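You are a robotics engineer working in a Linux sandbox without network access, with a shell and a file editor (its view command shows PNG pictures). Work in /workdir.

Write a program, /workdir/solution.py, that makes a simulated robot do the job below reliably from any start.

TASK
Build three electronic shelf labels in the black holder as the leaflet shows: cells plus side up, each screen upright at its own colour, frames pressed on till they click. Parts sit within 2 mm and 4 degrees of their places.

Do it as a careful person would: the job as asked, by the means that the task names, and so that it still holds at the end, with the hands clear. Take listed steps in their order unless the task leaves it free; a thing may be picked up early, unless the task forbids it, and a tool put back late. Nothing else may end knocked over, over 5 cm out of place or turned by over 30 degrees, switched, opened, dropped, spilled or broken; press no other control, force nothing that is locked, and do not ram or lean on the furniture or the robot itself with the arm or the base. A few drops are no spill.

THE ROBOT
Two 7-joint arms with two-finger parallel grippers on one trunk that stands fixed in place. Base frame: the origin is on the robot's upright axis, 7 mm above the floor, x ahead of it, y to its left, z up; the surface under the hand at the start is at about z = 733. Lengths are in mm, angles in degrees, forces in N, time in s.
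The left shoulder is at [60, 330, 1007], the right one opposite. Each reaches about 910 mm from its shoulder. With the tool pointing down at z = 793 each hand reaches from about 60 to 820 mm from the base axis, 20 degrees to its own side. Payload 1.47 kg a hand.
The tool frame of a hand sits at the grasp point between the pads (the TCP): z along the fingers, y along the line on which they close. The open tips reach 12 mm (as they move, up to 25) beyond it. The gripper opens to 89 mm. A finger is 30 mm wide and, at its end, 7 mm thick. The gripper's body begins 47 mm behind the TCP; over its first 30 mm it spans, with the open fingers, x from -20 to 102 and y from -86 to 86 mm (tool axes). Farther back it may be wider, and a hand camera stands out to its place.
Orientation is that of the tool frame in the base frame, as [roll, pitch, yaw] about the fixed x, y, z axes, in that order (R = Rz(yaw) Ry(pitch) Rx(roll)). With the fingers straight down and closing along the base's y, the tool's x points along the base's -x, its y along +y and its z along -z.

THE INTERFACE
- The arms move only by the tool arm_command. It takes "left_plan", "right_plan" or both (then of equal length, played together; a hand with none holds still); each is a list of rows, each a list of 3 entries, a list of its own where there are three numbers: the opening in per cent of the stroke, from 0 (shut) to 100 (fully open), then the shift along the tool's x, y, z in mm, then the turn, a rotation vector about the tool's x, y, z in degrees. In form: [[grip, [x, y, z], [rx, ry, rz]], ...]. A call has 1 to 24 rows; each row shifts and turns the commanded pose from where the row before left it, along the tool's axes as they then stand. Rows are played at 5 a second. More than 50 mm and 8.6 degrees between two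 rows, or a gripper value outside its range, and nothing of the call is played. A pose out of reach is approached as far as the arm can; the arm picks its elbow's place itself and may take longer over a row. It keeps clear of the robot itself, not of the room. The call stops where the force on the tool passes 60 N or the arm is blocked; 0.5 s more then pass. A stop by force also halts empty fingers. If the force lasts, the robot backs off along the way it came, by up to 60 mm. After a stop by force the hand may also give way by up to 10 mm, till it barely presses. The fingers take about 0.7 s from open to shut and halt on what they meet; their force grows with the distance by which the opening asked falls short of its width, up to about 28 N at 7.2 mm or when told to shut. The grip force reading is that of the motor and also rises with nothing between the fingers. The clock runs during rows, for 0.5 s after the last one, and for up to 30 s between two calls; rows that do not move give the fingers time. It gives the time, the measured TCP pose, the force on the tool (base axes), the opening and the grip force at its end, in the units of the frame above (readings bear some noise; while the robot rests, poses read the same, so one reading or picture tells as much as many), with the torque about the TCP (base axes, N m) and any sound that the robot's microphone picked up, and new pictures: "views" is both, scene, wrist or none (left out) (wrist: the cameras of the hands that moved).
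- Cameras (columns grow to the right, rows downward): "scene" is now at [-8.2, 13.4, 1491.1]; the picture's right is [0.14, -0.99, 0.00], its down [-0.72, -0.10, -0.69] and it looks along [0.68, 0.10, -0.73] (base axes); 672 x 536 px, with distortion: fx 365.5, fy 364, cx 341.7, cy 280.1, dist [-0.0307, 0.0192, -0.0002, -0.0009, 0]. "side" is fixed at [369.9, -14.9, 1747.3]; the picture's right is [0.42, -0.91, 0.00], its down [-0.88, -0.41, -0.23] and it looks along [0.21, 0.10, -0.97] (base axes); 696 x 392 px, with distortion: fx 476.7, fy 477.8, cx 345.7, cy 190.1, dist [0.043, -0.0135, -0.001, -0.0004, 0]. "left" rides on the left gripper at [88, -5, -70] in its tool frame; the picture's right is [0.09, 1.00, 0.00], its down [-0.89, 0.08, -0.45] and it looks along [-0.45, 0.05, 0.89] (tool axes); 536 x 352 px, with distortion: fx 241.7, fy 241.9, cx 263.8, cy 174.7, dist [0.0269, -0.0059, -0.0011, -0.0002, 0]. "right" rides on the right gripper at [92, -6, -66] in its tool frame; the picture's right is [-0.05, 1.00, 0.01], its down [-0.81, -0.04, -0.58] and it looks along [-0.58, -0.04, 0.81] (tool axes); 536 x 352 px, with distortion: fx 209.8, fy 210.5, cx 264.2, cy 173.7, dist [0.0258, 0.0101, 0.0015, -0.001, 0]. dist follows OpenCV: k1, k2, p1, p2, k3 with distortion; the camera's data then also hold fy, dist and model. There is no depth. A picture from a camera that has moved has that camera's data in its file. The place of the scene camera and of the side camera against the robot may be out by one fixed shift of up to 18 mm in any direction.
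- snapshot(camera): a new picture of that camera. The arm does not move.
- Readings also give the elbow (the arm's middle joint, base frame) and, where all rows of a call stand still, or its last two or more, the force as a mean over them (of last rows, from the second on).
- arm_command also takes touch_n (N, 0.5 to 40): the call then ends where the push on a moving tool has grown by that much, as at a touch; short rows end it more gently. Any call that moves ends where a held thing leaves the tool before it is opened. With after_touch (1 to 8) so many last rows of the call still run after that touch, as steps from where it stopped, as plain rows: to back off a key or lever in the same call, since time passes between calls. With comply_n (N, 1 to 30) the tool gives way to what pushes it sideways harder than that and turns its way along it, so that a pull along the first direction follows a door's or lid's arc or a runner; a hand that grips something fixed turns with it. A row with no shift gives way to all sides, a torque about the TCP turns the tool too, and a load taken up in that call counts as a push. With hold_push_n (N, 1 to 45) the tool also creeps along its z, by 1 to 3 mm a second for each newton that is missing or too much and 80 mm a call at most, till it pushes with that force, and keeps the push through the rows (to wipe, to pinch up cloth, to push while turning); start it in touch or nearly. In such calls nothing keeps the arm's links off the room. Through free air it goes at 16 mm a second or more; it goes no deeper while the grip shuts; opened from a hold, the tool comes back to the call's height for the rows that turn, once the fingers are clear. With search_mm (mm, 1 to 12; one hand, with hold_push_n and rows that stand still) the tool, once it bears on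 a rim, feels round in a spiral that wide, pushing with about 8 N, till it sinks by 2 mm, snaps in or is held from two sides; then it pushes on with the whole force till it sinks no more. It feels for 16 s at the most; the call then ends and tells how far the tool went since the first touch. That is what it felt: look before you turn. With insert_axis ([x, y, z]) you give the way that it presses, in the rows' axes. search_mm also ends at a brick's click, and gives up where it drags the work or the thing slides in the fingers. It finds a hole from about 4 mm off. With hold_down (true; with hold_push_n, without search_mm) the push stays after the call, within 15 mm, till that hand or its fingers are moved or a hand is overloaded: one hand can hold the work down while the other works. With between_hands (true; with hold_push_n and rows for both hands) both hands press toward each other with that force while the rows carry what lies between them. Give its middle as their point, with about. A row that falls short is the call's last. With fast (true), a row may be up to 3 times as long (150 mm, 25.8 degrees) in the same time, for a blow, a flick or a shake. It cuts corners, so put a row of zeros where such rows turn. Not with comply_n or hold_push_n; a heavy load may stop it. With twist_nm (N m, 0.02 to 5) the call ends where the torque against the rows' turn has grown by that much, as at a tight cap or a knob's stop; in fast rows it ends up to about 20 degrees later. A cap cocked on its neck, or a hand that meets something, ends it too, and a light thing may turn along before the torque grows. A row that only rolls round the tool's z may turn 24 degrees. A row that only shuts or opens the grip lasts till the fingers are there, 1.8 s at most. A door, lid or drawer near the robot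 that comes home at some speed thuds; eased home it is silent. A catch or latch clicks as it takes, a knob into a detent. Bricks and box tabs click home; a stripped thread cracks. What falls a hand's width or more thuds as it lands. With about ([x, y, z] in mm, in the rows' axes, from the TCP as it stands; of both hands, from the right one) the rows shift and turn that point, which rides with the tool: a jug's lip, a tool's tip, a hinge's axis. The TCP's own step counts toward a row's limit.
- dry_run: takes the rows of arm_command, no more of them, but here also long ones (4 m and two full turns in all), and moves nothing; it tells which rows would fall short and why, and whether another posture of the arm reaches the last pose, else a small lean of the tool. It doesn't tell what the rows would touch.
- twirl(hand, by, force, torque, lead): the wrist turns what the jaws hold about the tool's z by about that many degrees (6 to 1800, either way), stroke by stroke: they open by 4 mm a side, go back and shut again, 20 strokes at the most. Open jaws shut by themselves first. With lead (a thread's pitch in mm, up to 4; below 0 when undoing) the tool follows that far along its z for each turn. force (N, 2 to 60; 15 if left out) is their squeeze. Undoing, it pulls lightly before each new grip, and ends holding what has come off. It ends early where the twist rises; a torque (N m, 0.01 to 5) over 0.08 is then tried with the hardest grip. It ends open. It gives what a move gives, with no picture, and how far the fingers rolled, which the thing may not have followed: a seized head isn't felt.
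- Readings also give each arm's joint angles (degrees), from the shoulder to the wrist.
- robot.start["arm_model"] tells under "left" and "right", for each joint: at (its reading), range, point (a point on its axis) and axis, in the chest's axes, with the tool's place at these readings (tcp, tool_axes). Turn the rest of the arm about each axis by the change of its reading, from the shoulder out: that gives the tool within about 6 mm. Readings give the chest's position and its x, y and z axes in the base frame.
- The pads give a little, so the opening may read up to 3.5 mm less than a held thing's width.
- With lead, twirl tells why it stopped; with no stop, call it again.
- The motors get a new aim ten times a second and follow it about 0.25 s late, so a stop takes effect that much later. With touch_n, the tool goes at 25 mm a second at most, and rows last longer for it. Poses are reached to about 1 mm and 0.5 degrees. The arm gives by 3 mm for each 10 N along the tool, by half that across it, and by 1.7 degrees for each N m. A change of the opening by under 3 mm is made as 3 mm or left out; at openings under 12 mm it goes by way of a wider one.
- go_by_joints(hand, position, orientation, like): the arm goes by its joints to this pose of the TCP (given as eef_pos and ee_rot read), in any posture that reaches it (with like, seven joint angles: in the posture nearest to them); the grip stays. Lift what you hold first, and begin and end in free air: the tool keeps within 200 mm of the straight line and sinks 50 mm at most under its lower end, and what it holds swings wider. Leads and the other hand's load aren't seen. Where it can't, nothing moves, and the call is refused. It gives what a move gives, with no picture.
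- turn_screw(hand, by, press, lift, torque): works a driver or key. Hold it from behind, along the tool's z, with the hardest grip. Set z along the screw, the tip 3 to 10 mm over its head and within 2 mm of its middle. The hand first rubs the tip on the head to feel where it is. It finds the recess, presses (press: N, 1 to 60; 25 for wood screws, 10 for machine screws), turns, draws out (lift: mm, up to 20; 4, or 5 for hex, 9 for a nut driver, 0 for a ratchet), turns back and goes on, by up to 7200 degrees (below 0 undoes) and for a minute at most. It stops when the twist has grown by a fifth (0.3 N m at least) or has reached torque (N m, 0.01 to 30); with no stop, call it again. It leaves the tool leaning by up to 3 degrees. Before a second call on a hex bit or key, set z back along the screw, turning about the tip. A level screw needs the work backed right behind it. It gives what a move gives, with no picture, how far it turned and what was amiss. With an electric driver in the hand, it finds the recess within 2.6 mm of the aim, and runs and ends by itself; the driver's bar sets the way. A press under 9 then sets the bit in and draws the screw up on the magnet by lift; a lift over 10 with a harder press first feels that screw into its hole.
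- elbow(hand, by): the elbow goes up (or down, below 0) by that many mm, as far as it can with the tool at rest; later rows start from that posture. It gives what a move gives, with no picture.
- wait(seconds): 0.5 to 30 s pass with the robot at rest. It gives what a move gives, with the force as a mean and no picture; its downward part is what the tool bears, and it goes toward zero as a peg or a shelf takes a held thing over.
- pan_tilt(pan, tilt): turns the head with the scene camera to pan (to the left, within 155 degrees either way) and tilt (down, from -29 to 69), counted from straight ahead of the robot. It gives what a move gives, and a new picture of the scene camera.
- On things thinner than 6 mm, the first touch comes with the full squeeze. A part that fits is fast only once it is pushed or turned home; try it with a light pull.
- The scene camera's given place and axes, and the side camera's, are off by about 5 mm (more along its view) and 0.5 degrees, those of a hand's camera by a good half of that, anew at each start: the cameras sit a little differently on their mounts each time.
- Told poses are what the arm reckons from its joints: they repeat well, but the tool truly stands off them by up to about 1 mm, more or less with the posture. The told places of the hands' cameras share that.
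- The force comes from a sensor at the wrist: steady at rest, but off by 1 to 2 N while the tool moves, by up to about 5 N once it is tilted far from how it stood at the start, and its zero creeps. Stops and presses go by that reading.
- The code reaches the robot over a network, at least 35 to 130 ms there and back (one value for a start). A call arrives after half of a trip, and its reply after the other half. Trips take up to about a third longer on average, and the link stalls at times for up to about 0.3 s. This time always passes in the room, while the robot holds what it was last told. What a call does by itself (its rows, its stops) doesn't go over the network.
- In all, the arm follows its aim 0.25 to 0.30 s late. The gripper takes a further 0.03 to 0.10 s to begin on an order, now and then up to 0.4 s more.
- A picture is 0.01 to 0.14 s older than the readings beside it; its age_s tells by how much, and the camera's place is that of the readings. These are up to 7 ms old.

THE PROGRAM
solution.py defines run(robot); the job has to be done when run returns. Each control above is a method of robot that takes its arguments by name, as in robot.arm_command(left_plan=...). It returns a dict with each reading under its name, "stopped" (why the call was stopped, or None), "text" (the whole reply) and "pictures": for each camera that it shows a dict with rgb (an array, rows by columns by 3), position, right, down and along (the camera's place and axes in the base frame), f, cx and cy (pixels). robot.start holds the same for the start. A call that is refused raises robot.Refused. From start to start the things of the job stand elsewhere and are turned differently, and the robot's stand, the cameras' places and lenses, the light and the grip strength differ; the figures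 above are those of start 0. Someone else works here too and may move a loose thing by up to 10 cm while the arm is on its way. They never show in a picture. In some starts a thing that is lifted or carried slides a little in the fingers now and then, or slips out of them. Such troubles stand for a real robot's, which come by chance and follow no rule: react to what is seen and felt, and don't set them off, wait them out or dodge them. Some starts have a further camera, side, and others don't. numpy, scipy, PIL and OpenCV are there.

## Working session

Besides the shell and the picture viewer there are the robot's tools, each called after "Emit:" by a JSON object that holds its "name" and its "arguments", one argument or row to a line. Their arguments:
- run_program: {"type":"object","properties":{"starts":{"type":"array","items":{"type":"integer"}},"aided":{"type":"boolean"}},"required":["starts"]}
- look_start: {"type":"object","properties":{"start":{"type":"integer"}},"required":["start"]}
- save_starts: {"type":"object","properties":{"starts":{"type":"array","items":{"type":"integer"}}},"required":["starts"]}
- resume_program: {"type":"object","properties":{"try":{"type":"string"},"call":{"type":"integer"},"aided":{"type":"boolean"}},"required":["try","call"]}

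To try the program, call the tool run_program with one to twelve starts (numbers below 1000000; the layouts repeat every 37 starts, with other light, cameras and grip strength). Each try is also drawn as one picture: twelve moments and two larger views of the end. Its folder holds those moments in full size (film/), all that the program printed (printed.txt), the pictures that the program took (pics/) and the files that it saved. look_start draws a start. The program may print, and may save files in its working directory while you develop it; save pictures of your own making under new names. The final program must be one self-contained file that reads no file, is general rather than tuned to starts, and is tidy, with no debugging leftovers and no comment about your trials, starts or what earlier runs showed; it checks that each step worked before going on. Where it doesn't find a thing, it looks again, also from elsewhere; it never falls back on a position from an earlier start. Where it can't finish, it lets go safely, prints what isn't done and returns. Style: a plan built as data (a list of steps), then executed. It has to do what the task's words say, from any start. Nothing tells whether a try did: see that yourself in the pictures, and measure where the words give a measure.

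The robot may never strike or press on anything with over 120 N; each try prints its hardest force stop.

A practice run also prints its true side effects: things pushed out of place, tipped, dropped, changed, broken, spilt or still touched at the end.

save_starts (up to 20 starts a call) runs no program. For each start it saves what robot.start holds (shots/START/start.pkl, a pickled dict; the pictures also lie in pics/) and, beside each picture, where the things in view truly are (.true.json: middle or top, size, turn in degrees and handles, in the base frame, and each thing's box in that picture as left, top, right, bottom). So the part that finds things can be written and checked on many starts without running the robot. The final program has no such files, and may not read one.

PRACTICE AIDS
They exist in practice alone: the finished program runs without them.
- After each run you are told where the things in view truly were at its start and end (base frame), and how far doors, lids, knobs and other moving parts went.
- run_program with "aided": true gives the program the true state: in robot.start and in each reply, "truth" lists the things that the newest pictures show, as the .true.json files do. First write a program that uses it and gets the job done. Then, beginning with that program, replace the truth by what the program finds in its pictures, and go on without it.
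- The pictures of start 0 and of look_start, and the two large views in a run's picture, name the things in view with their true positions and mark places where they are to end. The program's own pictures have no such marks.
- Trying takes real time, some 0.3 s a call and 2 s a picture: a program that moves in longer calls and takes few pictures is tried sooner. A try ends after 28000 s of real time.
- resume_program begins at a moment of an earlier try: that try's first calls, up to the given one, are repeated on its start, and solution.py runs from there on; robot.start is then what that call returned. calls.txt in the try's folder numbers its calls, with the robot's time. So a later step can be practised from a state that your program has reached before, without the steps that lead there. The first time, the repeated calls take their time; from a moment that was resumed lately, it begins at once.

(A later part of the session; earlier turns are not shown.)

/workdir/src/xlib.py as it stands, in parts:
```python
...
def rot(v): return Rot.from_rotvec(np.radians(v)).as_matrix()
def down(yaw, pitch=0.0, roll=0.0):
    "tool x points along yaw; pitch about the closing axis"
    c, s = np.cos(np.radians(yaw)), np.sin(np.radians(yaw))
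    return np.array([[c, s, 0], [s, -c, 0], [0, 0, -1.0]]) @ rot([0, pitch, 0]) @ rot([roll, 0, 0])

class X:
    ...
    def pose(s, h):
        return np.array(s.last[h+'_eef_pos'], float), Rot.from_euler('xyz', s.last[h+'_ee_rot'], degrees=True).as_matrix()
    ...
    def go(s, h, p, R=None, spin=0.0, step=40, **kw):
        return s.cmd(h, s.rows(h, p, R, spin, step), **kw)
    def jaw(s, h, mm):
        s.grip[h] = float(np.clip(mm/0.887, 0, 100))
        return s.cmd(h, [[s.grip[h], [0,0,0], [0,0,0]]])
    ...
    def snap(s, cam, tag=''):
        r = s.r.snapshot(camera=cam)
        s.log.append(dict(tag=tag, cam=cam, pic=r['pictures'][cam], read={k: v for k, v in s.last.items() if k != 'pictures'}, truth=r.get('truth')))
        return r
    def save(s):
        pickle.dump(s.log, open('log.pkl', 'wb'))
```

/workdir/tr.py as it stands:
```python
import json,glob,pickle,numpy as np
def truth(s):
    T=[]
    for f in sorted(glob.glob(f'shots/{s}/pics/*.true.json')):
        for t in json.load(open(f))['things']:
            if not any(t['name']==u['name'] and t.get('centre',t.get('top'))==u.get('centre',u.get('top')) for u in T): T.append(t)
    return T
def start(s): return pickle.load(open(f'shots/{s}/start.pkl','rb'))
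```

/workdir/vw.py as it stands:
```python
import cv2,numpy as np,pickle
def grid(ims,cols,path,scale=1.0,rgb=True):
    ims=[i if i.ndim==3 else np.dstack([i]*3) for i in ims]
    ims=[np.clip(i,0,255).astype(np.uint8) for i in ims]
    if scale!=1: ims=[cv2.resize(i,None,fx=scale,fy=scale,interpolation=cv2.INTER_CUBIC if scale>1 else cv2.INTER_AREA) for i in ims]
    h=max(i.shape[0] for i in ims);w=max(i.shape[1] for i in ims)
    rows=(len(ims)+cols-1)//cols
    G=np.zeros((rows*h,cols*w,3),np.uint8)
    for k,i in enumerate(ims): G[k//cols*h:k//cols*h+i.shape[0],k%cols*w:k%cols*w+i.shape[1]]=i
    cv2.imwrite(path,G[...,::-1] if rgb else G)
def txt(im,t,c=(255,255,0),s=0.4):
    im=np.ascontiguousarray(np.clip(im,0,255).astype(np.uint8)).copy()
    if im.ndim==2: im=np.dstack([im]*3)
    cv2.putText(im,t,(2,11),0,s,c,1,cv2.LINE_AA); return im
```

View /workdir/v/a.png

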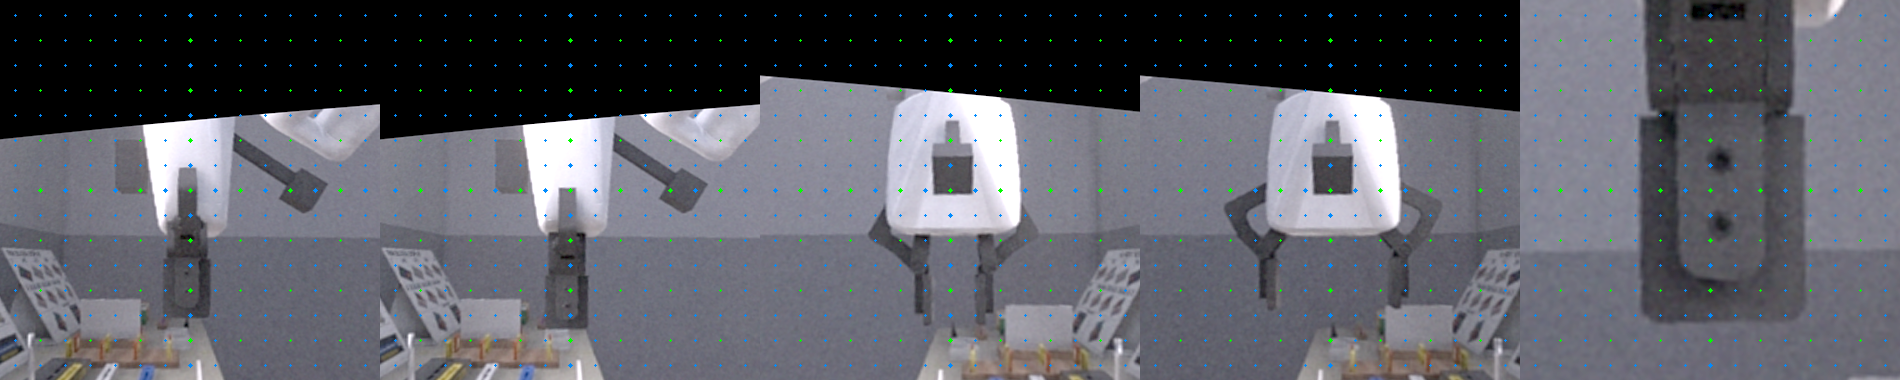

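```bash
cd /workdir; cat > t6.py <<'E'
from geo import *
np.set_printoptions(precision=2,suppress=True,linewidth=200)
rec=pickle.load(open('runs/007_start0/rec.pkl','rb'))
def per(v,lo=.6,hi=1.5):
    q=np.linspace(lo,hi,200);a=np.exp(2j*np.pi*v[:,None]/q).mean(0);i=abs(a).argmax();return (round(float(q[i]),3),round(float(abs(a[i])),2))
for tags in (('t',),('touch',),('r',),('comply',),('up','dn')):
    r=[a for a in rec if a[0] in tags];C=np.array([a[1] for a in r]);M=np.array([a[3] for a in r]);R0=rec[0][2]
    dM=np.diff(M,axis=0);dC=M[1:]-C[:-1]
    print(tags,'dM base',[per(dM[:,i]) for i in range(3)],'tool',[per((dM@R0)[:,i]) for i in range(3)],'M-Cprev',[per(dC[:,i]) for i in range(3)])
    if tags[0] in('t','up'): print(np.c_[np.diff(C,axis=0),dM,(M-C)[1:]][:14])
E
python3 t6.py
```

```text
('t',) dM base [(1.061, 0.33), (0.772, 0.26), (1.116, 0.41)] tool [(0.6, 0.32), (0.817, 0.21), (0.785, 0.29)] M-Cprev [(0.668, 0.3), (0.699, 0.3), (1.052, 0.26)]
[[ 2.62 -3.83  1.68  3.   -3.5   1.2  -0.19 -0.37 -0.34]
 [-0.73  0.58  0.76 -0.2   1.1   1.3   0.33  0.14  0.2 ]
 [-4.8   2.07 -0.07 -5.2   1.6  -0.4  -0.07 -0.32 -0.13]
 [ 1.81  0.21 -1.41  1.7   0.   -1.1  -0.18 -0.53  0.18]
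 [ 0.74 -3.93  0.6   0.6  -3.3   0.1  -0.32  0.1  -0.32]
 [-1.5   0.77  2.08 -1.4   0.7   2.3  -0.22  0.03 -0.1 ]
 [ 0.46  1.34  1.38  1.1   1.2   1.7   0.42 -0.11  0.22]
 [ 4.09  1.44 -2.64  3.8   1.2  -2.9   0.13 -0.35 -0.05]
 [-4.11 -3.38  2.57 -4.4  -2.8   2.2  -0.16  0.24 -0.42]
 [ 1.44 -0.27 -2.08  1.4  -0.4  -1.9  -0.2   0.1  -0.24]
 [ 1.56  2.98  1.76  1.9   2.5   1.9   0.14 -0.38 -0.1 ]
 [-4.42 -0.51 -2.75 -4.7  -0.3  -2.3  -0.14 -0.17  0.34]
 [ 0.14  0.68  2.36 -0.1   1.1   2.3  -0.37  0.25  0.28]
 [ 3.18 -2.29 -0.08  3.8  -2.6  -0.3   0.24 -0.06  0.06]]
('touch',) dM base [(0.727, 0.3), (0.858, 0.41), (1.07, 0.31)] tool [(1.378, 0.36), (0.822, 0.3), (1.5, 0.35)] M-Cprev [(0.659, 0.3), (0.817, 0.29), (0.826, 0.36)]
('r',) dM base [(0.65, 0.2), (0.831, 0.21), (0.618, 0.18)] tool [(0.898, 0.25), (0.862, 0.24), (0.663, 0.27)] M-Cprev [(1.373, 0.26), (0.817, 0.27), (0.614, 0.24)]
('comply',) dM base [(0.817, 0.37), (0.957, 0.42), (1.211, 0.38)] tool [(0.632, 0.29), (1.084, 0.42), (0.98, 0.47)] M-Cprev [(0.785, 0.39), (0.632, 0.4), (0.926, 0.34)]
('up', 'dn') dM base [(1.5, 0.32), (1.134, 0.3), (0.939, 0.29)] tool [(0.767, 0.31), (1.315, 0.25), (1.192, 0.29)] M-Cprev [(0.686, 0.21), (1.5, 0.39), (1.455, 0.42)]
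[[ 0.    0.   -6.    0.   -0.1  -5.9  -0.21 -0.2  -0.08]
 [ 1.36 -0.11  7.71  0.9   0.    8.1  -0.67 -0.08  0.32]
 [ 0.    0.   -6.    0.3  -0.3  -7.   -0.37 -0.38 -0.68]
 [-1.36 -0.5   1.7  -1.4  -0.1   2.4  -0.4   0.02  0.01]
 [ 0.    0.   -6.    0.4   0.2  -6.4  -0.    0.22 -0.39]
 [ 1.77  1.76 11.4   1.5   1.   11.6  -0.28 -0.55 -0.19]
 [ 0.    0.   -6.   -0.2   0.8  -6.2  -0.48  0.25 -0.39]
 [-0.23 -2.97  3.49  0.4  -3.3   4.2   0.15 -0.08  0.32]
 [ 0.    0.   -6.   -0.3   0.3  -7.   -0.15  0.22 -0.68]
 [-0.62 -1.08  5.67 -1.1  -1.2   5.9  -0.63  0.1  -0.45]
 [ 0.    0.   -6.    0.2  -0.1  -6.1  -0.43 -0.   -0.55]
 [ 2.56  4.64  8.72  2.5   4.6   8.8  -0.49 -0.05 -0.47]
 [ 0.    0.   -6.    0.    0.1  -6.   -0.49  0.05 -0.47]
 [-2.59 -3.84  0.8  -2.5  -3.3   1.2  -0.41  0.59 -0.06]]
```

```bash
cd /workdir; cat > t6.py <<'E'
from geo import *
np.set_printoptions(precision=2,suppress=True,linewidth=200)
for run in ('007','006'):
  rec=pickle.load(open(f'runs/{run}_start0/rec.pkl','rb'))
  g=np.arange(-1.6,1.6,.04);K=np.stack(np.meshgrid(g,g,g[g>-.01]),-1).reshape(-1,3);K=K[np.linalg.norm(K,axis=1)>.3]
  for tags in (('t',),('t','touch'),('r',),('up','dn')):
    r=[a for a in rec if a[0] in tags];C=np.array([a[1] for a in r]);M=np.array([a[3] for a in r]);R0=rec[0][2]
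    a=abs(np.exp(2j*np.pi*((M-M[0])@K.T).astype(np.float32)).mean(0));o=[]
    for _ in range(3):
        i=a.argmax();o.append((K[i],round(float(a[i]),2)));a[np.linalg.norm(K-K[i],axis=1)<.25]=0
    print(run,tags,len(r),o)
    E=M-C;print('   cov',np.corrcoef(E.T)[np.triu_indices(3,1)],'range',np.ptp(E,axis=0),np.ptp(E@R0,axis=0))
E
python3 t6.py
```

```text
007 ('t',) 50 [(array([ 0.12, -0.68,  0.36]), 0.5), (array([-1.44, -0.16,  0.72]), 0.48), (array([-0.12,  0.96,  0.84]), 0.47)]
   cov [ 0.04  0.07 -0.35] range [1.36 1.26 1.15] [1.42 1.32 1.19]
007 ('t', 'touch') 80 [(array([-0.08, -1.52,  0.  ]), 0.38), (array([0.08, 1.52, 0.  ]), 0.38), (array([ 0.12, -0.56,  1.52]), 0.37)]
   cov [ 0.03  0.21 -0.09] range [1.36 1.28 1.18] [1.43 1.33 1.19]
007 ('r',) 50 [(array([0.52, 0.52, 0.28]), 0.47), (array([-1.  , -0.28,  1.52]), 0.46), (array([0.8 , 1.4 , 0.84]), 0.45)]
   cov [ 0.1   0.22 -0.04] range [1.48 1.32 1.44] [1.77 1.31 1.41]
007 ('up', 'dn') 60 [(array([-0.84,  0.52,  0.76]), 0.46), (array([ 0.28, -0.2 ,  0.16]), 0.43), (array([-0.64,  1.28,  1.56]), 0.42)]
   cov [ 0.24  0.01 -0.05] range [1.61 1.38 1.31] [1.49 1.45 1.44]
006 ('t',) 50 [(array([-1.36, -1.2 ,  0.96]), 0.5), (array([ 0.52, -1.52,  0.12]), 0.49), (array([ 1.36, -1.4 ,  0.12]), 0.48)]
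   cov [-0.39  0.29 -0.35] range [3.69 2.21 1.45] [3.11 2.52 2.91]
006 ('t', 'touch') 80 [(array([ 0.52, -1.52,  0.12]), 0.38), (array([1.  , 1.44, 1.  ]), 0.36), (array([ 1.24, -1.04,  0.72]), 0.36)]
   cov [-0.24  0.22 -0.29] range [3.69 2.57 1.51] [3.11 2.52 2.97]
006 ('r',) 50 [(array([1.  , 0.08, 0.24]), 0.44), (array([0.88, 1.08, 0.76]), 0.44), (array([-0.6 , -1.12,  1.32]), 0.43)]
   cov [ 0.26 -0.19 -0.05] range [4.02 2.65 1.21] [3.08 3.08 1.81]
006 ('up', 'dn') 60 [(array([ 0.32, -0.2 ,  0.16]), 0.44), (array([0.52, 1.36, 1.16]), 0.42), (array([ 1.56, -0.72,  0.52]), 0.41)]
   cov [-0.1   0.04  0.07] range [1.21 1.25 1.58] [1.56 1.28 1.61]
```

```bash
cd /workdir; cat > src/x4.py <<'E'
SH={'left':np.array([60,330,1007.]),'right':np.array([60,-330,1007.])}
def ext(w): return 12.3+np.sqrt(55**2-(35.465-(88.7-w)/2)**2)-42.04
def stretch(h,p,R):
    P=p-247*R[:,2]-SH[h];a=P@R[:,2];return np.hypot(np.linalg.norm(P-a*R[:,2])-76,a)
class Y(X):
    def __init__(s,r):
        X.__init__(s,r); s.hd={'left':-180.,'right':180.}
    def to(s,h,p,hd,lean=30,off=(0,0,0),**kw):
        R=down(hd,lean);p=np.array(p,float)-R@off
        while stretch(h,p,R)>636:
            d=SH[h]-p;d[2]=0;p=p+2*d/np.linalg.norm(d)
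        r=s.go(h,p,R,spin=hd-s.hd[h],**kw);s.hd[h]=hd
        e=np.linalg.norm(s.pose(h)[0]-p)
        if (e>4 and not kw) or s.last[h+'_elbow'][2]<1050: print('OFF',h,round(e),hd,p.round(),s.last[h+'_elbow'],s.last[h+'_joint angles'])
        return r
CAM=(90,0,-66)
def run(robot):
    x=Y(robot);T=robot.start['truth'];U=[]
    for t in T:
        if not any(t['centre']==u['centre'] for u in U): U.append(t)
    T=U;c=np.mean([t['centre'] for t in T if 'coin' in t['name']],0)
    key=[k for k,v in HOLD.items() if abs(v[3]-sum(t['centre'][0] for t in T if 'price' in t['name']))<4 and abs(v[4]-sum(t['centre'][1] for t in T if 'price' in t['name']))<4]
    p,yaw,sc=HOLD[key[0]][:3];p=np.array(p);z0=[t for t in T if 'shell' in t['name']][0]['foot_top_z'][0];p[2]=z0;Rh=rot([0,0,yaw]);v=yaw+90
    pickle.dump(dict(T=T,holder=(p,yaw,sc),start=robot.start),open('info.pkl','wb'))
    try:
        for h in SH:
            q=x.pose(h)[0];x.to(h,[q[0],q[1]+(60 if h=='left' else -60),1020],x.hd[h],0)
            x.to(h,[400,SH[h][1]*1.45,1020],0)
        x.snap('scene','scene')
        for h,sg in (('left',-1),('right',1)):
            x.to(h,[650,-sg*130,1130],0,off=CAM);x.snap(h,'find')
            for uu,vv in ((sg*190,10),(sg*190,-190),(0,-160)):
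                x.to(h,p+Rh@[uu,vv,335],v,off=CAM);x.snap(h,'survey')
            for uu,vv,zz,dh,ln in ((sg*20,-60,230,0,30),(sg*90,-60,185,45,30),(sg*50,-70,185,-45,30),(sg*60,-60,200,0,45)):
                x.to(h,p+Rh@[uu,vv,zz],v+dh,ln,off=CAM);x.snap(h,'holder')
            for name in ('shell','frame','coin','price'):
                ts=sorted([t for t in T if name in t['name']],key=lambda t:np.linalg.norm(t['centre']-SH[h]))
                for t in ts[:1]:
                    q=np.array(t['centre']);q[2]=t['foot_top_z'][1];rad=np.degrees(np.arctan2(*(q-SH[h])[1::-1]))
                    hd=v-20*(h=='right') if name=='coin' else rad+(t['yaw']+90-rad+90)%180-90
                    e=rot([0,0,hd])
                    if name=='coin': x.jaw(h,40)
                    x.to(h,q+e@[25,0,190],hd,off=CAM);x.snap(h,name);x.log[-1]['thing']=t
                    x.to(h,q+e@[-5,0,150],hd,off=CAM);x.snap(h,name);x.log[-1]['thing']=t
                    x.to(h,q+e@[48,0,140],hd,off=CAM);x.snap(h,name);x.log[-1]['thing']=t
                    x.to(h,q+e@[25,0,190],hd,off=CAM)
                    if name=='coin': x.to(h,q+e@[25,0,190]+Rh@[-sg*60,0,0],hd,off=CAM);x.jaw(h,88.7)
            x.to(h,[500,SH[h][1]*.5,1020],0)
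            x.to(h,[400,SH[h][1]*1.45,1020],0)
    finally:
        x.save()
E
python3 -c "
import pickle
from tr import *
H=pickle.load(open('holders.pkl','rb'))
print('HOLD=',{s:(H[s][0].round(1).tolist(),H[s][1],H[s][2],sum(t['centre'][0] for t in truth(s) if 'price' in t['name']),sum(t['centre'][1] for t in truth(s) if 'price' in t['name'])) for s in H})" > src/hold.py
cat src/xlib.py src/hold.py src/x4.py > solution.py
```

```text
(no output)
```

Emit:
{"name": "run_program", "arguments": {
  "starts": [1,4,5,8,10,14,20,30],
  "aided": true
}}

```text
start 1: the program ran to its end; ended at 127 s after 105 calls; force stops 0; side effects: none; picture: runs/008_start1/film.png
truly, at the start (base frame, mm): label back shell middle [467.0, 227.0, 737.0], turned -125.0 degrees; coin cell middle [570.0, 214.0, 748.0], turned -87.0 degrees; coin cell middle [556.0, -257.0, 748.0], turned 66.0 degrees; white price screen middle [506.0, 105.0, 748.0], turned -101.0 degrees; label back shell middle [430.0, 122.0, 737.0], turned -97.0 degrees; coin cell middle [628.0, 220.0, 748.0], turned 99.0 degrees; coin cell middle [611.0, -261.0, 748.0], turned -84.0 degrees; yellow price screen middle [505.0, -81.0, 748.0], turned 84.0 degrees; label back shell middle [408.0, -18.0, 737.0], turned -128.0 degrees; coin cell middle [673.0, 224.0, 748.0], turned 68.0 degrees; coin cell middle [664.0, -266.0, 748.0], turned -86.0 degrees; red price screen middle [499.0, 14.0, 748.0], turned 112.0 degrees; label front frame middle [396.0, -135.0, 735.0], turned 84.0 degrees; label front frame middle [368.0, -242.0, 735.0], turned -114.0 degrees; label front frame middle [466.0, -279.0, 735.0], turned -150.0 degrees; cell board middle [623.0, 220.0, 738.0], turned -86.0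 degrees
truly, at the end (base frame, mm): label back shell middle [467.0, 227.0, 737.0], turned -125.0 degrees; coin cell middle [570.0, 214.0, 748.0], turned -87.0 degrees; coin cell middle [556.0, -257.0, 748.0], turned 66.0 degrees; white price screen middle [506.0, 105.0, 748.0], turned -101.0 degrees; label back shell middle [430.0, 122.0, 737.0], turned -97.0 degrees; coin cell middle [628.0, 220.0, 748.0], turned 99.0 degrees; coin cell middle [611.0, -261.0, 748.0], turned -84.0 degrees; yellow price screen middle [505.0, -81.0, 748.0], turned 84.0 degrees; label back shell middle [408.0, -18.0, 737.0], turned -128.0 degrees; coin cell middle [673.0, 224.0, 748.0], turned 68.0 degrees; coin cell middle [664.0, -266.0, 748.0], turned -86.0 degrees; red price screen middle [499.0, 14.0, 748.0], turned 112.0 degrees; label front frame middle [396.0, -135.0, 735.0], turned 84.0 degrees; label front frame middle [368.0, -242.0, 735.0], turned -114.0 degrees; label front frame middle [466.0, -279.0, 735.0], turned -150.0 degrees; green header board middle [368.0, -419.0, 772.0], turned -107.0 degrees

start 4: the program ran to its end; ended at 120 s after 105 calls; force stops 0; side effects: none; picture: runs/008_start4/film.png
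truly, at the start (base frame, mm): label back shell middle [472.0, 246.0, 750.0], turned -76.0 degrees; coin cell middle [592.0, 230.0, 762.0], turned 129.0 degrees; coin cell middle [726.0, -208.0, 762.0], turned 135.0 degrees; white price screen middle [656.0, 153.0, 763.0], turned -74.0 degrees; label back shell middle [522.0, 144.0, 750.0], turned -95.0 degrees; coin cell middle [634.0, 274.0, 762.0], turned -29.0 degrees; coin cell middle [765.0, -161.0, 762.0], turned 143.0 degrees; yellow price screen middle [662.0, 61.0, 763.0], turned -94.0 degrees; label back shell middle [532.0, 36.0, 750.0], turned -77.0 degrees; coin cell middle [676.0, 312.0, 762.0], turned 139.0 degrees; coin cell middle [801.0, -121.0, 762.0], turned 122.0 degrees; red price screen middle [665.0, -29.0, 763.0], turned -83.0 degrees; label front frame middle [567.0, -53.0, 748.0], turned 9.0 degrees; label front frame middle [571.0, -163.0, 748.0], turned 91.0 degrees; label front frame middle [659.0, -235.0, 748.0], turned 108.0 degrees; cell board middle [634.0, 271.0, 752.0], turned -47.0 degrees
truly, at the end (base frame, mm): label back shell middle [472.0, 246.0, 750.0], turned -76.0 degrees; coin cell middle [592.0, 230.0, 762.0], turned 129.0 degrees; coin cell middle [726.0, -208.0, 762.0], turned 135.0 degrees; white price screen middle [656.0, 153.0, 763.0], turned -74.0 degrees; label back shell middle [522.0, 144.0, 750.0], turned -95.0 degrees; coin cell middle [634.0, 274.0, 762.0], turned -29.0 degrees; coin cell middle [765.0, -161.0, 762.0], turned 143.0 degrees; yellow price screen middle [662.0, 61.0, 763.0], turned -94.0 degrees; label back shell middle [532.0, 36.0, 750.0], turned -77.0 degrees; coin cell middle [676.0, 312.0, 762.0], turned 139.0 degrees; coin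 cell middle [801.0, -121.0, 762.0], turned 122.0 degrees; red price screen middle [665.0, -29.0, 763.0], turned -83.0 degrees; label front frame middle [567.0, -53.0, 748.0], turned 9.0 degrees; label front frame middle [571.0, -163.0, 748.0], turned 91.0 degrees; label front frame middle [659.0, -235.0, 748.0], turned 108.0 degrees; folded blue t-shirt middle [579.0, 487.0, 775.0], turned -74.0 degrees

start 5: the program ran to its end; ended at 129 s after 105 calls; force stops 0; side effects: none; picture: runs/008_start5/film.png
truly, at the start (base frame, mm): label back shell middle [460.0, 198.0, 740.0], turned -91.0 degrees; coin cell middle [603.0, 245.0, 751.0], turned -100.0 degrees; coin cell middle [545.0, -228.0, 751.0], turned -74.0 degrees; white price screen middle [590.0, 115.0, 753.0], turned -75.0 degrees; label back shell middle [482.0, -300.0, 740.0], turned -177.0 degrees; coin cell middle [650.0, 247.0, 751.0], turned 85.0 degrees; coin cell middle [599.0, -214.0, 751.0], turned -52.0 degrees; yellow price screen middle [620.0, -77.0, 753.0], turned -74.0 degrees; label back shell middle [495.0, -120.0, 740.0], turned 66.0 degrees; coin cell middle [706.0, 245.0, 751.0], turned -90.0 degrees; coin cell middle [648.0, -205.0, 751.0], turned -66.0 degrees; red price screen middle [598.0, 22.0, 753.0], turned -64.0 degrees; label front frame middle [513.0, -27.0, 738.0], turned 125.0 degrees; label front frame middle [474.0, -221.0, 738.0], turned -85.0 degrees; label front frame middle [494.0, 93.0, 738.0], turned 68.0 degrees; cell board middle [597.0, -218.0, 742.0], turned -79.0 degrees
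truly, at the end (base frame, mm): label back shell middle [460.0, 198.0, 740.0], turned -91.0 degrees; coin cell middle [603.0, 245.0, 751.0], turned -100.0 degrees; coin cell middle [545.0, -228.0, 751.0], turned -74.0 degrees; white price screen middle [590.0, 115.0, 753.0], turned -75.0 degrees; label back shell middle [482.0, -300.0, 740.0], turned -177.0 degrees; coin cell middle [650.0, 247.0, 751.0], turned 85.0 degrees; coin cell middle [599.0, -214.0, 751.0], turned -52.0 degrees; yellow price screen middle [620.0, -77.0, 753.0], turned -74.0 degrees; label back shell middle [495.0, -120.0, 740.0], turned 66.0 degrees; coin cell middle [706.0, 245.0, 751.0], turned -90.0 degrees; coin cell middle [648.0, -205.0, 751.0], turned -66.0 degrees; red price screen middle [598.0, 22.0, 753.0], turned -64.0 degrees; label front frame middle [513.0, -27.0, 738.0], turned 125.0 degrees; label front frame middle [474.0, -221.0, 738.0], turned -85.0 degrees; label front frame middle [494.0, 93.0, 738.0], turned 68.0 degrees; green header board middle [491.0, -491.0, 775.0], turned -100.0 degrees

start 8: the program ran to its end; ended at 122 s after 105 calls; force stops 0; side effects: none; picture: runs/008_start8/film.png
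truly, at the start (base frame, mm): label back shell middle [462.0, 105.0, 743.0], turned -101.0 degrees; coin cell middle [576.0, 77.0, 755.0], turned 72.0 degrees; coin cell middle [579.0, -360.0, 755.0], turned 67.0 degrees; white price screen middle [589.0, -22.0, 755.0], turned -91.0 degrees; label back shell middle [502.0, -42.0, 743.0], turned -82.0 degrees; coin cell middle [634.0, 53.0, 755.0], turned 44.0 degrees; coin cell middle [642.0, -373.0, 755.0], turned 96.0 degrees; yellow price screen middle [555.0, -225.0, 755.0], turned 71.0 degrees; label back shell middle [462.0, -150.0, 743.0], turned -72.0 degrees; coin cell middle [690.0, 27.0, 755.0], turned -123.0 degrees; coin cell middle [698.0, -389.0, 755.0], turned 74.0 degrees; red price screen middle [567.0, -131.0, 755.0], turned -91.0 degrees; label front frame middle [393.0, -254.0, 741.0], turned 44.0 degrees; label front frame middle [380.0, -367.0, 741.0], turned -15.0 degrees; label front frame middle [464.0, -389.0, 741.0], turned 69.0 degrees; sign post middle [616.0, -468.0, 820.0], turned -60.0 degrees
truly, at the end (base frame, mm): label back shell middle [462.0, 105.0, 743.0], turned -101.0 degrees; coin cell middle [576.0, 77.0, 755.0], turned 72.0 degrees; coin cell middle [579.0, -360.0, 755.0], turned 67.0 degrees; white price screen middle [589.0, -22.0, 755.0], turned -91.0 degrees; label back shell middle [502.0, -42.0, 743.0], turned -82.0 degrees; coin cell middle [634.0, 53.0, 755.0], turned 44.0 degrees; coin cell middle [642.0, -373.0, 755.0], turned 96.0 degrees; yellow price screen middle [555.0, -225.0, 755.0], turned 71.0 degrees; label back shell middle [462.0, -150.0, 743.0], turned -72.0 degrees; coin cell middle [690.0, 27.0, 755.0], turned -123.0 degrees; coin cell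 middle [698.0, -389.0, 755.0], turned 74.0 degrees; red price screen middle [567.0, -131.0, 755.0], turned -91.0 degrees; label front frame middle [393.0, -254.0, 741.0], turned 44.0 degrees; label front frame middle [380.0, -367.0, 741.0], turned -15.0 degrees; label front frame middle [464.0, -389.0, 741.0], turned 69.0 degrees; green header board middle [361.0, -532.0, 776.0], turned -82.0 degrees

start 10: the program ran to its end; ended at 116 s after 105 calls; force stops 0; side effects: none; picture: runs/008_start10/film.png
truly, at the start (base frame, mm): label back shell middle [528.0, -16.0, 756.0], turned -111.0 degrees; coin cell middle [702.0, -32.0, 768.0], turned -115.0 degrees; coin cell middle [571.0, -489.0, 768.0], turned 80.0 degrees; white price screen middle [658.0, -116.0, 766.0], turned -108.0 degrees; label back shell middle [526.0, -129.0, 756.0], turned -134.0 degrees; coin cell middle [763.0, -44.0, 768.0], turned 74.0 degrees; coin cell middle [631.0, -507.0, 768.0], turned -126.0 degrees; yellow price screen middle [628.0, -209.0, 766.0], turned -103.0 degrees; label back shell middle [471.0, -332.0, 756.0], turned 126.0 degrees; coin cell middle [824.0, -56.0, 768.0], turned 93.0 degrees; coin cell middle [690.0, -525.0, 768.0], turned 66.0 degrees; red price screen middle [581.0, -309.0, 766.0], turned -94.0 degrees; label front frame middle [485.0, -217.0, 754.0], turned 86.0 degrees; label front frame middle [427.0, -478.0, 754.0], turned 66.0 degrees; label front frame middle [513.0, -459.0, 754.0], turned -106.0 degrees; screen board middle [623.0, -210.0, 757.0], turned -112.0 degrees
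truly, at the end (base frame, mm): label back shell middle [528.0, -16.0, 756.0], turned -111.0 degrees; coin cell middle [702.0, -32.0, 768.0], turned -115.0 degrees; coin cell middle [571.0, -489.0, 768.0], turned 80.0 degrees; white price screen middle [658.0, -116.0, 766.0], turned -108.0 degrees; label back shell middle [526.0, -129.0, 756.0], turned -134.0 degrees; coin cell middle [763.0, -44.0, 768.0], turned 74.0 degrees; coin cell middle [631.0, -507.0, 768.0], turned -126.0 degrees; yellow price screen middle [628.0, -209.0, 766.0], turned -103.0 degrees; label back shell middle [471.0, -332.0, 756.0], turned 126.0 degrees; coin cell middle [824.0, -56.0, 768.0], turned 93.0 degrees; coin cell middle [690.0, -525.0, 768.0], turned 66.0 degrees; red price screen middle [581.0, -309.0, 766.0], turned -94.0 degrees; label front frame middle [485.0, -217.0, 754.0], turned 86.0 degrees; label front frame middle [427.0, -478.0, 754.0], turned 66.0 degrees; label front frame middle [513.0, -459.0, 754.0], turned -106.0 degrees; green header board middle [386.0, -624.0, 788.0], turned -114.0 degrees

start 14: the program ran to its end; ended at 81 s after 106 calls; force stops 0; side effects: none; picture: runs/008_start14/film.png
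truly, at the start (base frame, mm): label back shell middle [497.0, -144.0, 747.0], turned -140.0 degrees; coin cell middle [576.0, -213.0, 758.0], turned -113.0 degrees; coin cell middle [354.0, -593.0, 758.0], turned 62.0 degrees; white price screen middle [469.0, -399.0, 758.0], turned 63.0 degrees; label back shell middle [450.0, -263.0, 747.0], turned -101.0 degrees; coin cell middle [639.0, -226.0, 758.0], turned 67.0 degrees; coin cell middle [404.0, -631.0, 758.0], turned 30.0 degrees; yellow price screen middle [501.0, -307.0, 758.0], turned -108.0 degrees; label back shell middle [361.0, -325.0, 747.0], turned -103.0 degrees; coin cell middle [696.0, -236.0, 758.0], turned 112.0 degrees; coin cell middle [448.0, -665.0, 758.0], turned 85.0 degrees; red price screen middle [427.0, -495.0, 758.0], turned -113.0 degrees; label front frame middle [339.0, -407.0, 745.0], turned -25.0 degrees; label front frame middle [270.0, -468.0, 745.0], turned -68.0 degrees; label front frame middle [238.0, -571.0, 745.0], turned -61.0 degrees; cell board middle [401.0, -627.0, 748.0], turned -124.0 degrees
truly, at the end (base frame, mm): label back shell middle [497.0, -144.0, 747.0], turned -140.0 degrees; coin cell middle [576.0, -213.0, 758.0], turned -113.0 degrees; coin cell middle [354.0, -593.0, 758.0], turned 62.0 degrees; white price screen middle [469.0, -399.0, 758.0], turned 63.0 degrees; label back shell middle [450.0, -263.0, 747.0], turned -101.0 degrees; coin cell middle [639.0, -226.0, 758.0], turned 67.0 degrees; coin cell middle [404.0, -631.0, 758.0], turned 30.0 degrees; yellow price screen middle [501.0, -307.0, 758.0], turned -108.0 degrees; label back shell middle [361.0, -325.0, 747.0], turned -103.0 degrees; coin cell middle [696.0, -236.0, 758.0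], turned 112.0 degrees; coin cell middle [448.0, -665.0, 758.0], turned 85.0 degrees; red price screen middle [427.0, -495.0, 758.0], turned -113.0 degrees; label front frame middle [339.0, -407.0, 745.0], turned -25.0 degrees; label front frame middle [270.0, -468.0, 745.0], turned -68.0 degrees; label front frame middle [238.0, -571.0, 745.0], turned -61.0 degrees; cell board middle [401.0, -627.0, 748.0], turned -124.0 degrees
.7, -97.5, 40.4, 109.9, 76.4, 155.2, 175.6]
OFF right 200 13 [ 415. -509.  823.] [357.0, -304.9, 1007.9] [-168.7, -97.5, 40.4, 109.9, 76.4, 155.2, 175.6]
OFF right 240 -77 [ 462. -416.  823.] [357.0, -304.9, 1007.9] [-168.7, -97.5, 40.4, 109.9, 76.4, 155.2, 175.6]
OFF right 214 -32 [ 461. -465.  830.] [357.0, -304.9, 1007.9] [-168.7, -97.5, 40.4, 109.9, 76.4, 155.2, 175.6]
OFF right 280 -13.0 [ 342. -321.  841.] [357.0, -304.9, 1007.9] [-168.7, -97.5, 40.4, 109.9, 76.4, 155.2, 175.6]
OFF right 317 -13.0 [ 312. -314.  801.] [357.0, -304.9, 1007.9] [-168.7, -97.5, 40.4, 109.9, 76.4, 155.2, 175.6]
OFF right 308 -13.0 [ 364. -326.  791.] [357.0, -304.9, 1007.9] [-168.7, -97.5, 40.4, 109.9, 76.4, 155.2, 175.6]
OFF right 280 -13.0 [ 342. -321.  841.] [357.0, -304.9, 1007.9] [-168.7, -97.5, 40.4, 109.9, 76.4, 155.2, 175.6]
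OFF right 234 22.0 [ 252. -475.  837.] [357.0, -304.9, 1007.9] [-168.7, -97.5, 40.4, 109.9, 76.4, 155.2, 175.6]
OFF right 279 22.0 [ 224. -487.  797.] [357.0, -304.9, 1007.9] [-168.7, -97.5, 40.4, 109.9, 76.4, 155.2, 175.6]
OFF right 267 22.0 [ 273. -467.  787.] [357.0, -304.9, 1007.9] [-168.7, -97.5, 40.4, 109.9, 76.4, 155.2, 175.6]
OFF right 234 22.0 [ 252. -475.  837.] [357.0, -304.9, 1007.9] [-168.7, -97.5, 40.4, 109.9, 76.4, 155.2, 175.6]
OFF right 182 -52 [ 342. -577.  849.] [357.0, -304.9, 1007.9] [-168.7, -97.5, 40.4, 109.9, 76.4, 155.2, 175.6]
OFF right 221 -52 [ 323. -554.  809.] [357.0, -304.9, 1007.9] [-168.7, -97.5, 40.4, 109.9, 76.4, 155.2, 175.6]
OFF right 231 -52 [ 356. -595.  799.] [357.0, -304.9, 1007.9] [-168.7, -97.5, 40.4, 109.9, 76.4, 155.2, 175.6]
OFF right 182 -52 [ 342. -577.  849.] [357.0, -304.9, 1007.9] [-168.7, -97.5, 40.4, 109.9, 76.4, 155.2, 175.6]
OFF right 171 -52 [ 374. -526.  849.] [357.0, -304.9, 1007.9] [-168.7, -97.5, 40.4, 109.9, 76.4, 155.2, 175.6]
OFF right 178 -23.0 [ 409. -487.  848.] [357.0, -304.9, 1007.9] [-168.7, -97.5, 40.4, 109.9, 76.4, 155.2, 175.6]
OFF right 219 -23.0 [ 381. -475.  808.] [357.0, -304.9, 1007.9] [-168.7, -97.5, 40.4, 109.9, 76.4, 155.2, 175.6]
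OFF right 228 -23.0 [ 430. -496.  798.] [357.0, -304.9, 1007.9] [-168.7, -97.5, 40.4, 109.9, 76.4, 155.2, 175.6]
OFF right 178 -23.0 [ 409. -487.  848.] [357.0, -304.9, 1007.9] [-168.7, -97.5, 40.4, 109.9, 76.4, 155.2, 175.6]
OFF right 384 0 [ 500. -165. 1020.] [357.0, -304.9, 1007.9] [-168.7, -97.5, 40.4, 109.9, 76.4, 155.2, 175.6]
OFF right 55 0 [ 400. -478. 1020.] [357.0, -304.9, 1007.9] [-168.7, -97.5, 40.4, 109.9, 76.4, 155.2, 175.6]

start 20: the program ran to its end; ended at 121 s after 105 calls; force stops 0; side effects: none; picture: runs/008_start20/film.png
truly, at the start (base frame, mm): label back shell middle [497.0, 71.0, 742.0], turned -95.0 degrees; coin cell middle [648.0, 62.0, 754.0], turned 78.0 degrees; coin cell middle [572.0, -400.0, 754.0], turned -115.0 degrees; white price screen middle [538.0, -222.0, 754.0], turned -108.0 degrees; label back shell middle [473.0, -47.0, 742.0], turned -107.0 degrees; coin cell middle [696.0, 33.0, 754.0], turned 97.0 degrees; coin cell middle [632.0, -406.0, 754.0], turned 94.0 degrees; yellow price screen middle [558.0, -115.0, 754.0], turned -101.0 degrees; label back shell middle [409.0, -158.0, 742.0], turned -84.0 degrees; coin cell middle [749.0, 3.0, 754.0], turned 66.0 degrees; coin cell middle [692.0, -414.0, 754.0], turned -83.0 degrees; red price screen middle [575.0, -13.0, 754.0], turned -100.0 degrees; label front frame middle [409.0, -275.0, 740.0], turned -75.0 degrees; label front frame middle [353.0, -406.0, 740.0], turned -111.0 degrees; label front frame middle [430.0, -404.0, 740.0], turned -106.0 degrees; sign post middle [548.0, -490.0, 821.0], turned -105.0 degrees
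truly, at the end (base frame, mm): label back shell middle [497.0, 71.0, 742.0], turned -95.0 degrees; coin cell middle [648.0, 62.0, 754.0], turned 78.0 degrees; coin cell middle [572.0, -400.0, 754.0], turned -115.0 degrees; white price screen middle [538.0, -222.0, 754.0], turned -108.0 degrees; label back shell middle [473.0, -47.0, 742.0], turned -107.0 degrees; coin cell middle [696.0, 33.0, 754.0], turned 97.0 degrees; coin cell middle [632.0, -406.0, 754.0], turned 94.0 degrees; yellow price screen middle [558.0, -115.0, 754.0], turned -101.0 degrees; label back shell middle [409.0, -158.0, 742.0], turned -84.0 degrees; coin cell middle [749.0, 3.0, 754.0], turned 66.0 degrees; coin cell middle [692.0, -414.0, 754.0], turned -83.0 degrees; red price screen middle [575.0, -13.0, 754.0], turned -100.0 degrees; label front frame middle [409.0, -275.0, 740.0], turned -75.0 degrees; label front frame middle [353.0, -406.0, 740.0], turned -111.0 degrees; label front frame middle [430.0, -404.0, 740.0], turned -106.0 degrees; green header board middle [349.0, -551.0, 775.0], turned -120.0 degrees
OFF right 93 -21.0 [ 334. -399.  832.] [-46.0, -305.2, 1284.0] [169.2, 31.6, -175.2, 181.4, -56.0, -0.2, 60.7]
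OFF right 65 -21.0 [ 306. -388.  792.] [-16.1, -255.0, 1284.9] [144.0, 30.4, -162.1, 180.7, -79.3, -10.8, 78.4]

start 30: the program ran to its end; ended at 119 s after 105 calls; force stops 0; side effects: none; picture: runs/008_start30/film.png
truly, at the start (base frame, mm): label back shell middle [500.0, 127.0, 736.0], turned -99.0 degrees; coin cell middle [618.0, 108.0, 747.0], turned -63.0 degrees; coin cell middle [629.0, -318.0, 747.0], turned 62.0 degrees; white price screen middle [593.0, -200.0, 749.0], turned 76.0 degrees; label back shell middle [483.0, 9.0, 736.0], turned -117.0 degrees; coin cell middle [673.0, 107.0, 747.0], turned -82.0 degrees; coin cell middle [677.0, -338.0, 747.0], turned -114.0 degrees; yellow price screen middle [641.0, -2.0, 749.0], turned -105.0 degrees; label back shell middle [482.0, -105.0, 736.0], turned -91.0 degrees; coin cell middle [729.0, 112.0, 747.0], turned 107.0 degrees; coin cell middle [733.0, -360.0, 747.0], turned -132.0 degrees; red price screen middle [619.0, -103.0, 749.0], turned -87.0 degrees; label front frame middle [498.0, -202.0, 735.0], turned -90.0 degrees; label front frame middle [463.0, -356.0, 735.0], turned -104.0 degrees; label front frame middle [554.0, -326.0, 735.0], turned -91.0 degrees; screen board middle [619.0, -103.0, 738.0], turned -102.0 degrees
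truly, at the end (base frame, mm): label back shell middle [500.0, 127.0, 736.0], turned -99.0 degrees; coin cell middle [618.0, 108.0, 747.0], turned -63.0 degrees; coin cell middle [629.0, -318.0, 747.0], turned 62.0 degrees; white price screen middle [593.0, -200.0, 749.0], turned 76.0 degrees; label back shell middle [483.0, 9.0, 736.0], turned -117.0 degrees; coin cell middle [673.0, 107.0, 747.0], turned -82.0 degrees; coin cell middle [677.0, -338.0, 747.0], turned -114.0 degrees; yellow price screen middle [641.0, -2.0, 749.0], turned -105.0 degrees; label back shell middle [482.0, -105.0, 736.0], turned -91.0 degrees; coin cell middle [729.0, 112.0, 747.0], turned 107.0 degrees; coin cell middle [733.0, -360.0, 747.0], turned -132.0 degrees; red price screen middle [619.0, -103.0, 749.0], turned -87.0 degrees; label front frame middle [498.0, -202.0, 735.0], turned -90.0 degrees; label front frame middle [463.0, -356.0, 735.0], turned -104.0 degrees; label front frame middle [554.0, -326.0, 735.0], turned -91.0 degrees; green header board middle [447.0, -553.0, 771.0], turned -96.0 degrees
```

```bash
cd /workdir; head -3 runs/008_start14/printed.txt; cat > t7.py <<'E'
from geo import *
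from tr import *
np.set_printoptions(precision=0,suppress=True,linewidth=200)
print(start(14)['right_joint angles'],start(33)['right_joint angles'],start(36)['left_joint angles'])
print(np.array([start(s)['right_joint angles'] for s in range(37)]).min(0),np.array([start(s)['right_joint angles'] for s in range(37)]).max(0))
print(np.array([start(s)['left_joint angles'] for s in range(37)]).min(0),np.array([start(s)['left_joint angles'] for s in range(37)]).max(0))
for s in (5,):
  for l in pickle.load(open(f'runs/008_start{s}/log.pkl','rb'))[::3]:
    for h in (('left','right') if l['cam']=='scene' else (l['cam'],)):
        r=l['read'];p=np.array(r[h+'_eef_pos'])-[60,330*(1 if h=='left' else -1),0];rad=np.degrees(np.arctan2(p[1],p[0]))
        print(h[0],l['tag'],'r',int(np.hypot(*p[:2])),'z',int(p[2]),'rel',int(r[h+'_ee_rot'][2]-rad),np.array(r[h+'_joint angles']),int(r[h+'_elbow'][2]))
ims=[]
for s in (1,4,5,8,10,20,30):
    L=pickle.load(open(f'runs/008_start{s}/log.pkl','rb'))
    ims+=[txt(L[i]['pic']['rgb'],f'{s} {i}') for i in (1,3,22,23)]
grid(ims[:20],4,'v/a.png',0.9)
E
python3 t7.py
```

```text
OFF right 55 0 [ 400. -478. 1020.] [357.1, -305.8, 1007.9] [-168.9, -97.6, 40.2, 109.9, 76.5, 155.3, 175.4]
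OFF left 193 -32 [ 384. -346.  973.] [189.0, 261.1, 1265.8] [13.6, 21.4, 44.5, 105.4, -43.5, 37.2, 50.7]
OFF left 218 -32 [ 470. -367.  868.] [191.8, 258.1, 1264.0] [14.5, 22.2, 44.0, 104.5, -44.2, 37.5, 51.3]
[-55.5, -21.7, 17.6, 117.5, 6.5, 83.3, 140.2] [-58.3, -49.2, 22.9, 136.3, 17.1, 90.5, 137.3] [-34.4, -12.6, 21.7, 111.9, 4.7, 79.9, 166.0]
[ -68.  -52.  -84.   95.  -44.   66. -154.] [119.  30.  78. 136.  17.  94. 160.]
[ -34.  -44.  -66.   88.  -38.   67. -158.] [ 93.  20.  25. 128.   5.  89. 166.]
l scene r 370 z 1021 rel -23 [  3. -48. -30. 153. -15.  42. -15.] 1237
r scene r 371 z 1021 rel 23 [-19. -42. -10. 154.  11.  41. -34.] 1259
l survey r 437 z 965 rel 22 [ 16. -22.   6. 149. -22.  26.  43.] 1297
l holder r 622 z 816 rel 73 [ 29.  38.   7.  93. -44.  54. 110.] 1206
l shell r 401 z 833 rel 18 [ 139.   11. -127.  158.  -64.   -2.   78.] 1300
l frame r 474 z 830 rel 6 [ 137.  -17. -116.  141.  -87.   13.   78.] 1280
l coin r 529 z 841 rel 11 [ 131.  -22. -124.  131.  -78.   20.   74.] 1267
l price r 556 z 842 rel 37 [ 156.  -28. -125.  122.  -76.   42.   98.] 1251
r find r 581 z 1026 rel -20 [-21.   2.  44. 116. -22.  37.  38.] 1298
r survey r 550 z 967 rel -33 [-58. -13.  96. 125. -11.  30.  47.] 1292
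r holder r 631 z 816 rel -72 [-93. -69. 110.  92.  41.  52.  60.] 1095
r shell r 424 z 793 rel 95 [-170.  -51.  136.  100. -118.  -75.   24.] 1161
r frame r 378 z 790 rel -11 [-143.   -3.  153.  148. -136.    2.  142.] 1297
r coin r 452 z 801 rel -32 [ -95.  -46.  100.  130. -108.  -29.  156.] 1202
r price r 565 z 803 rel -8 [-110.  -51.  114.  110.  -94.  -38.  122.] 1175
```

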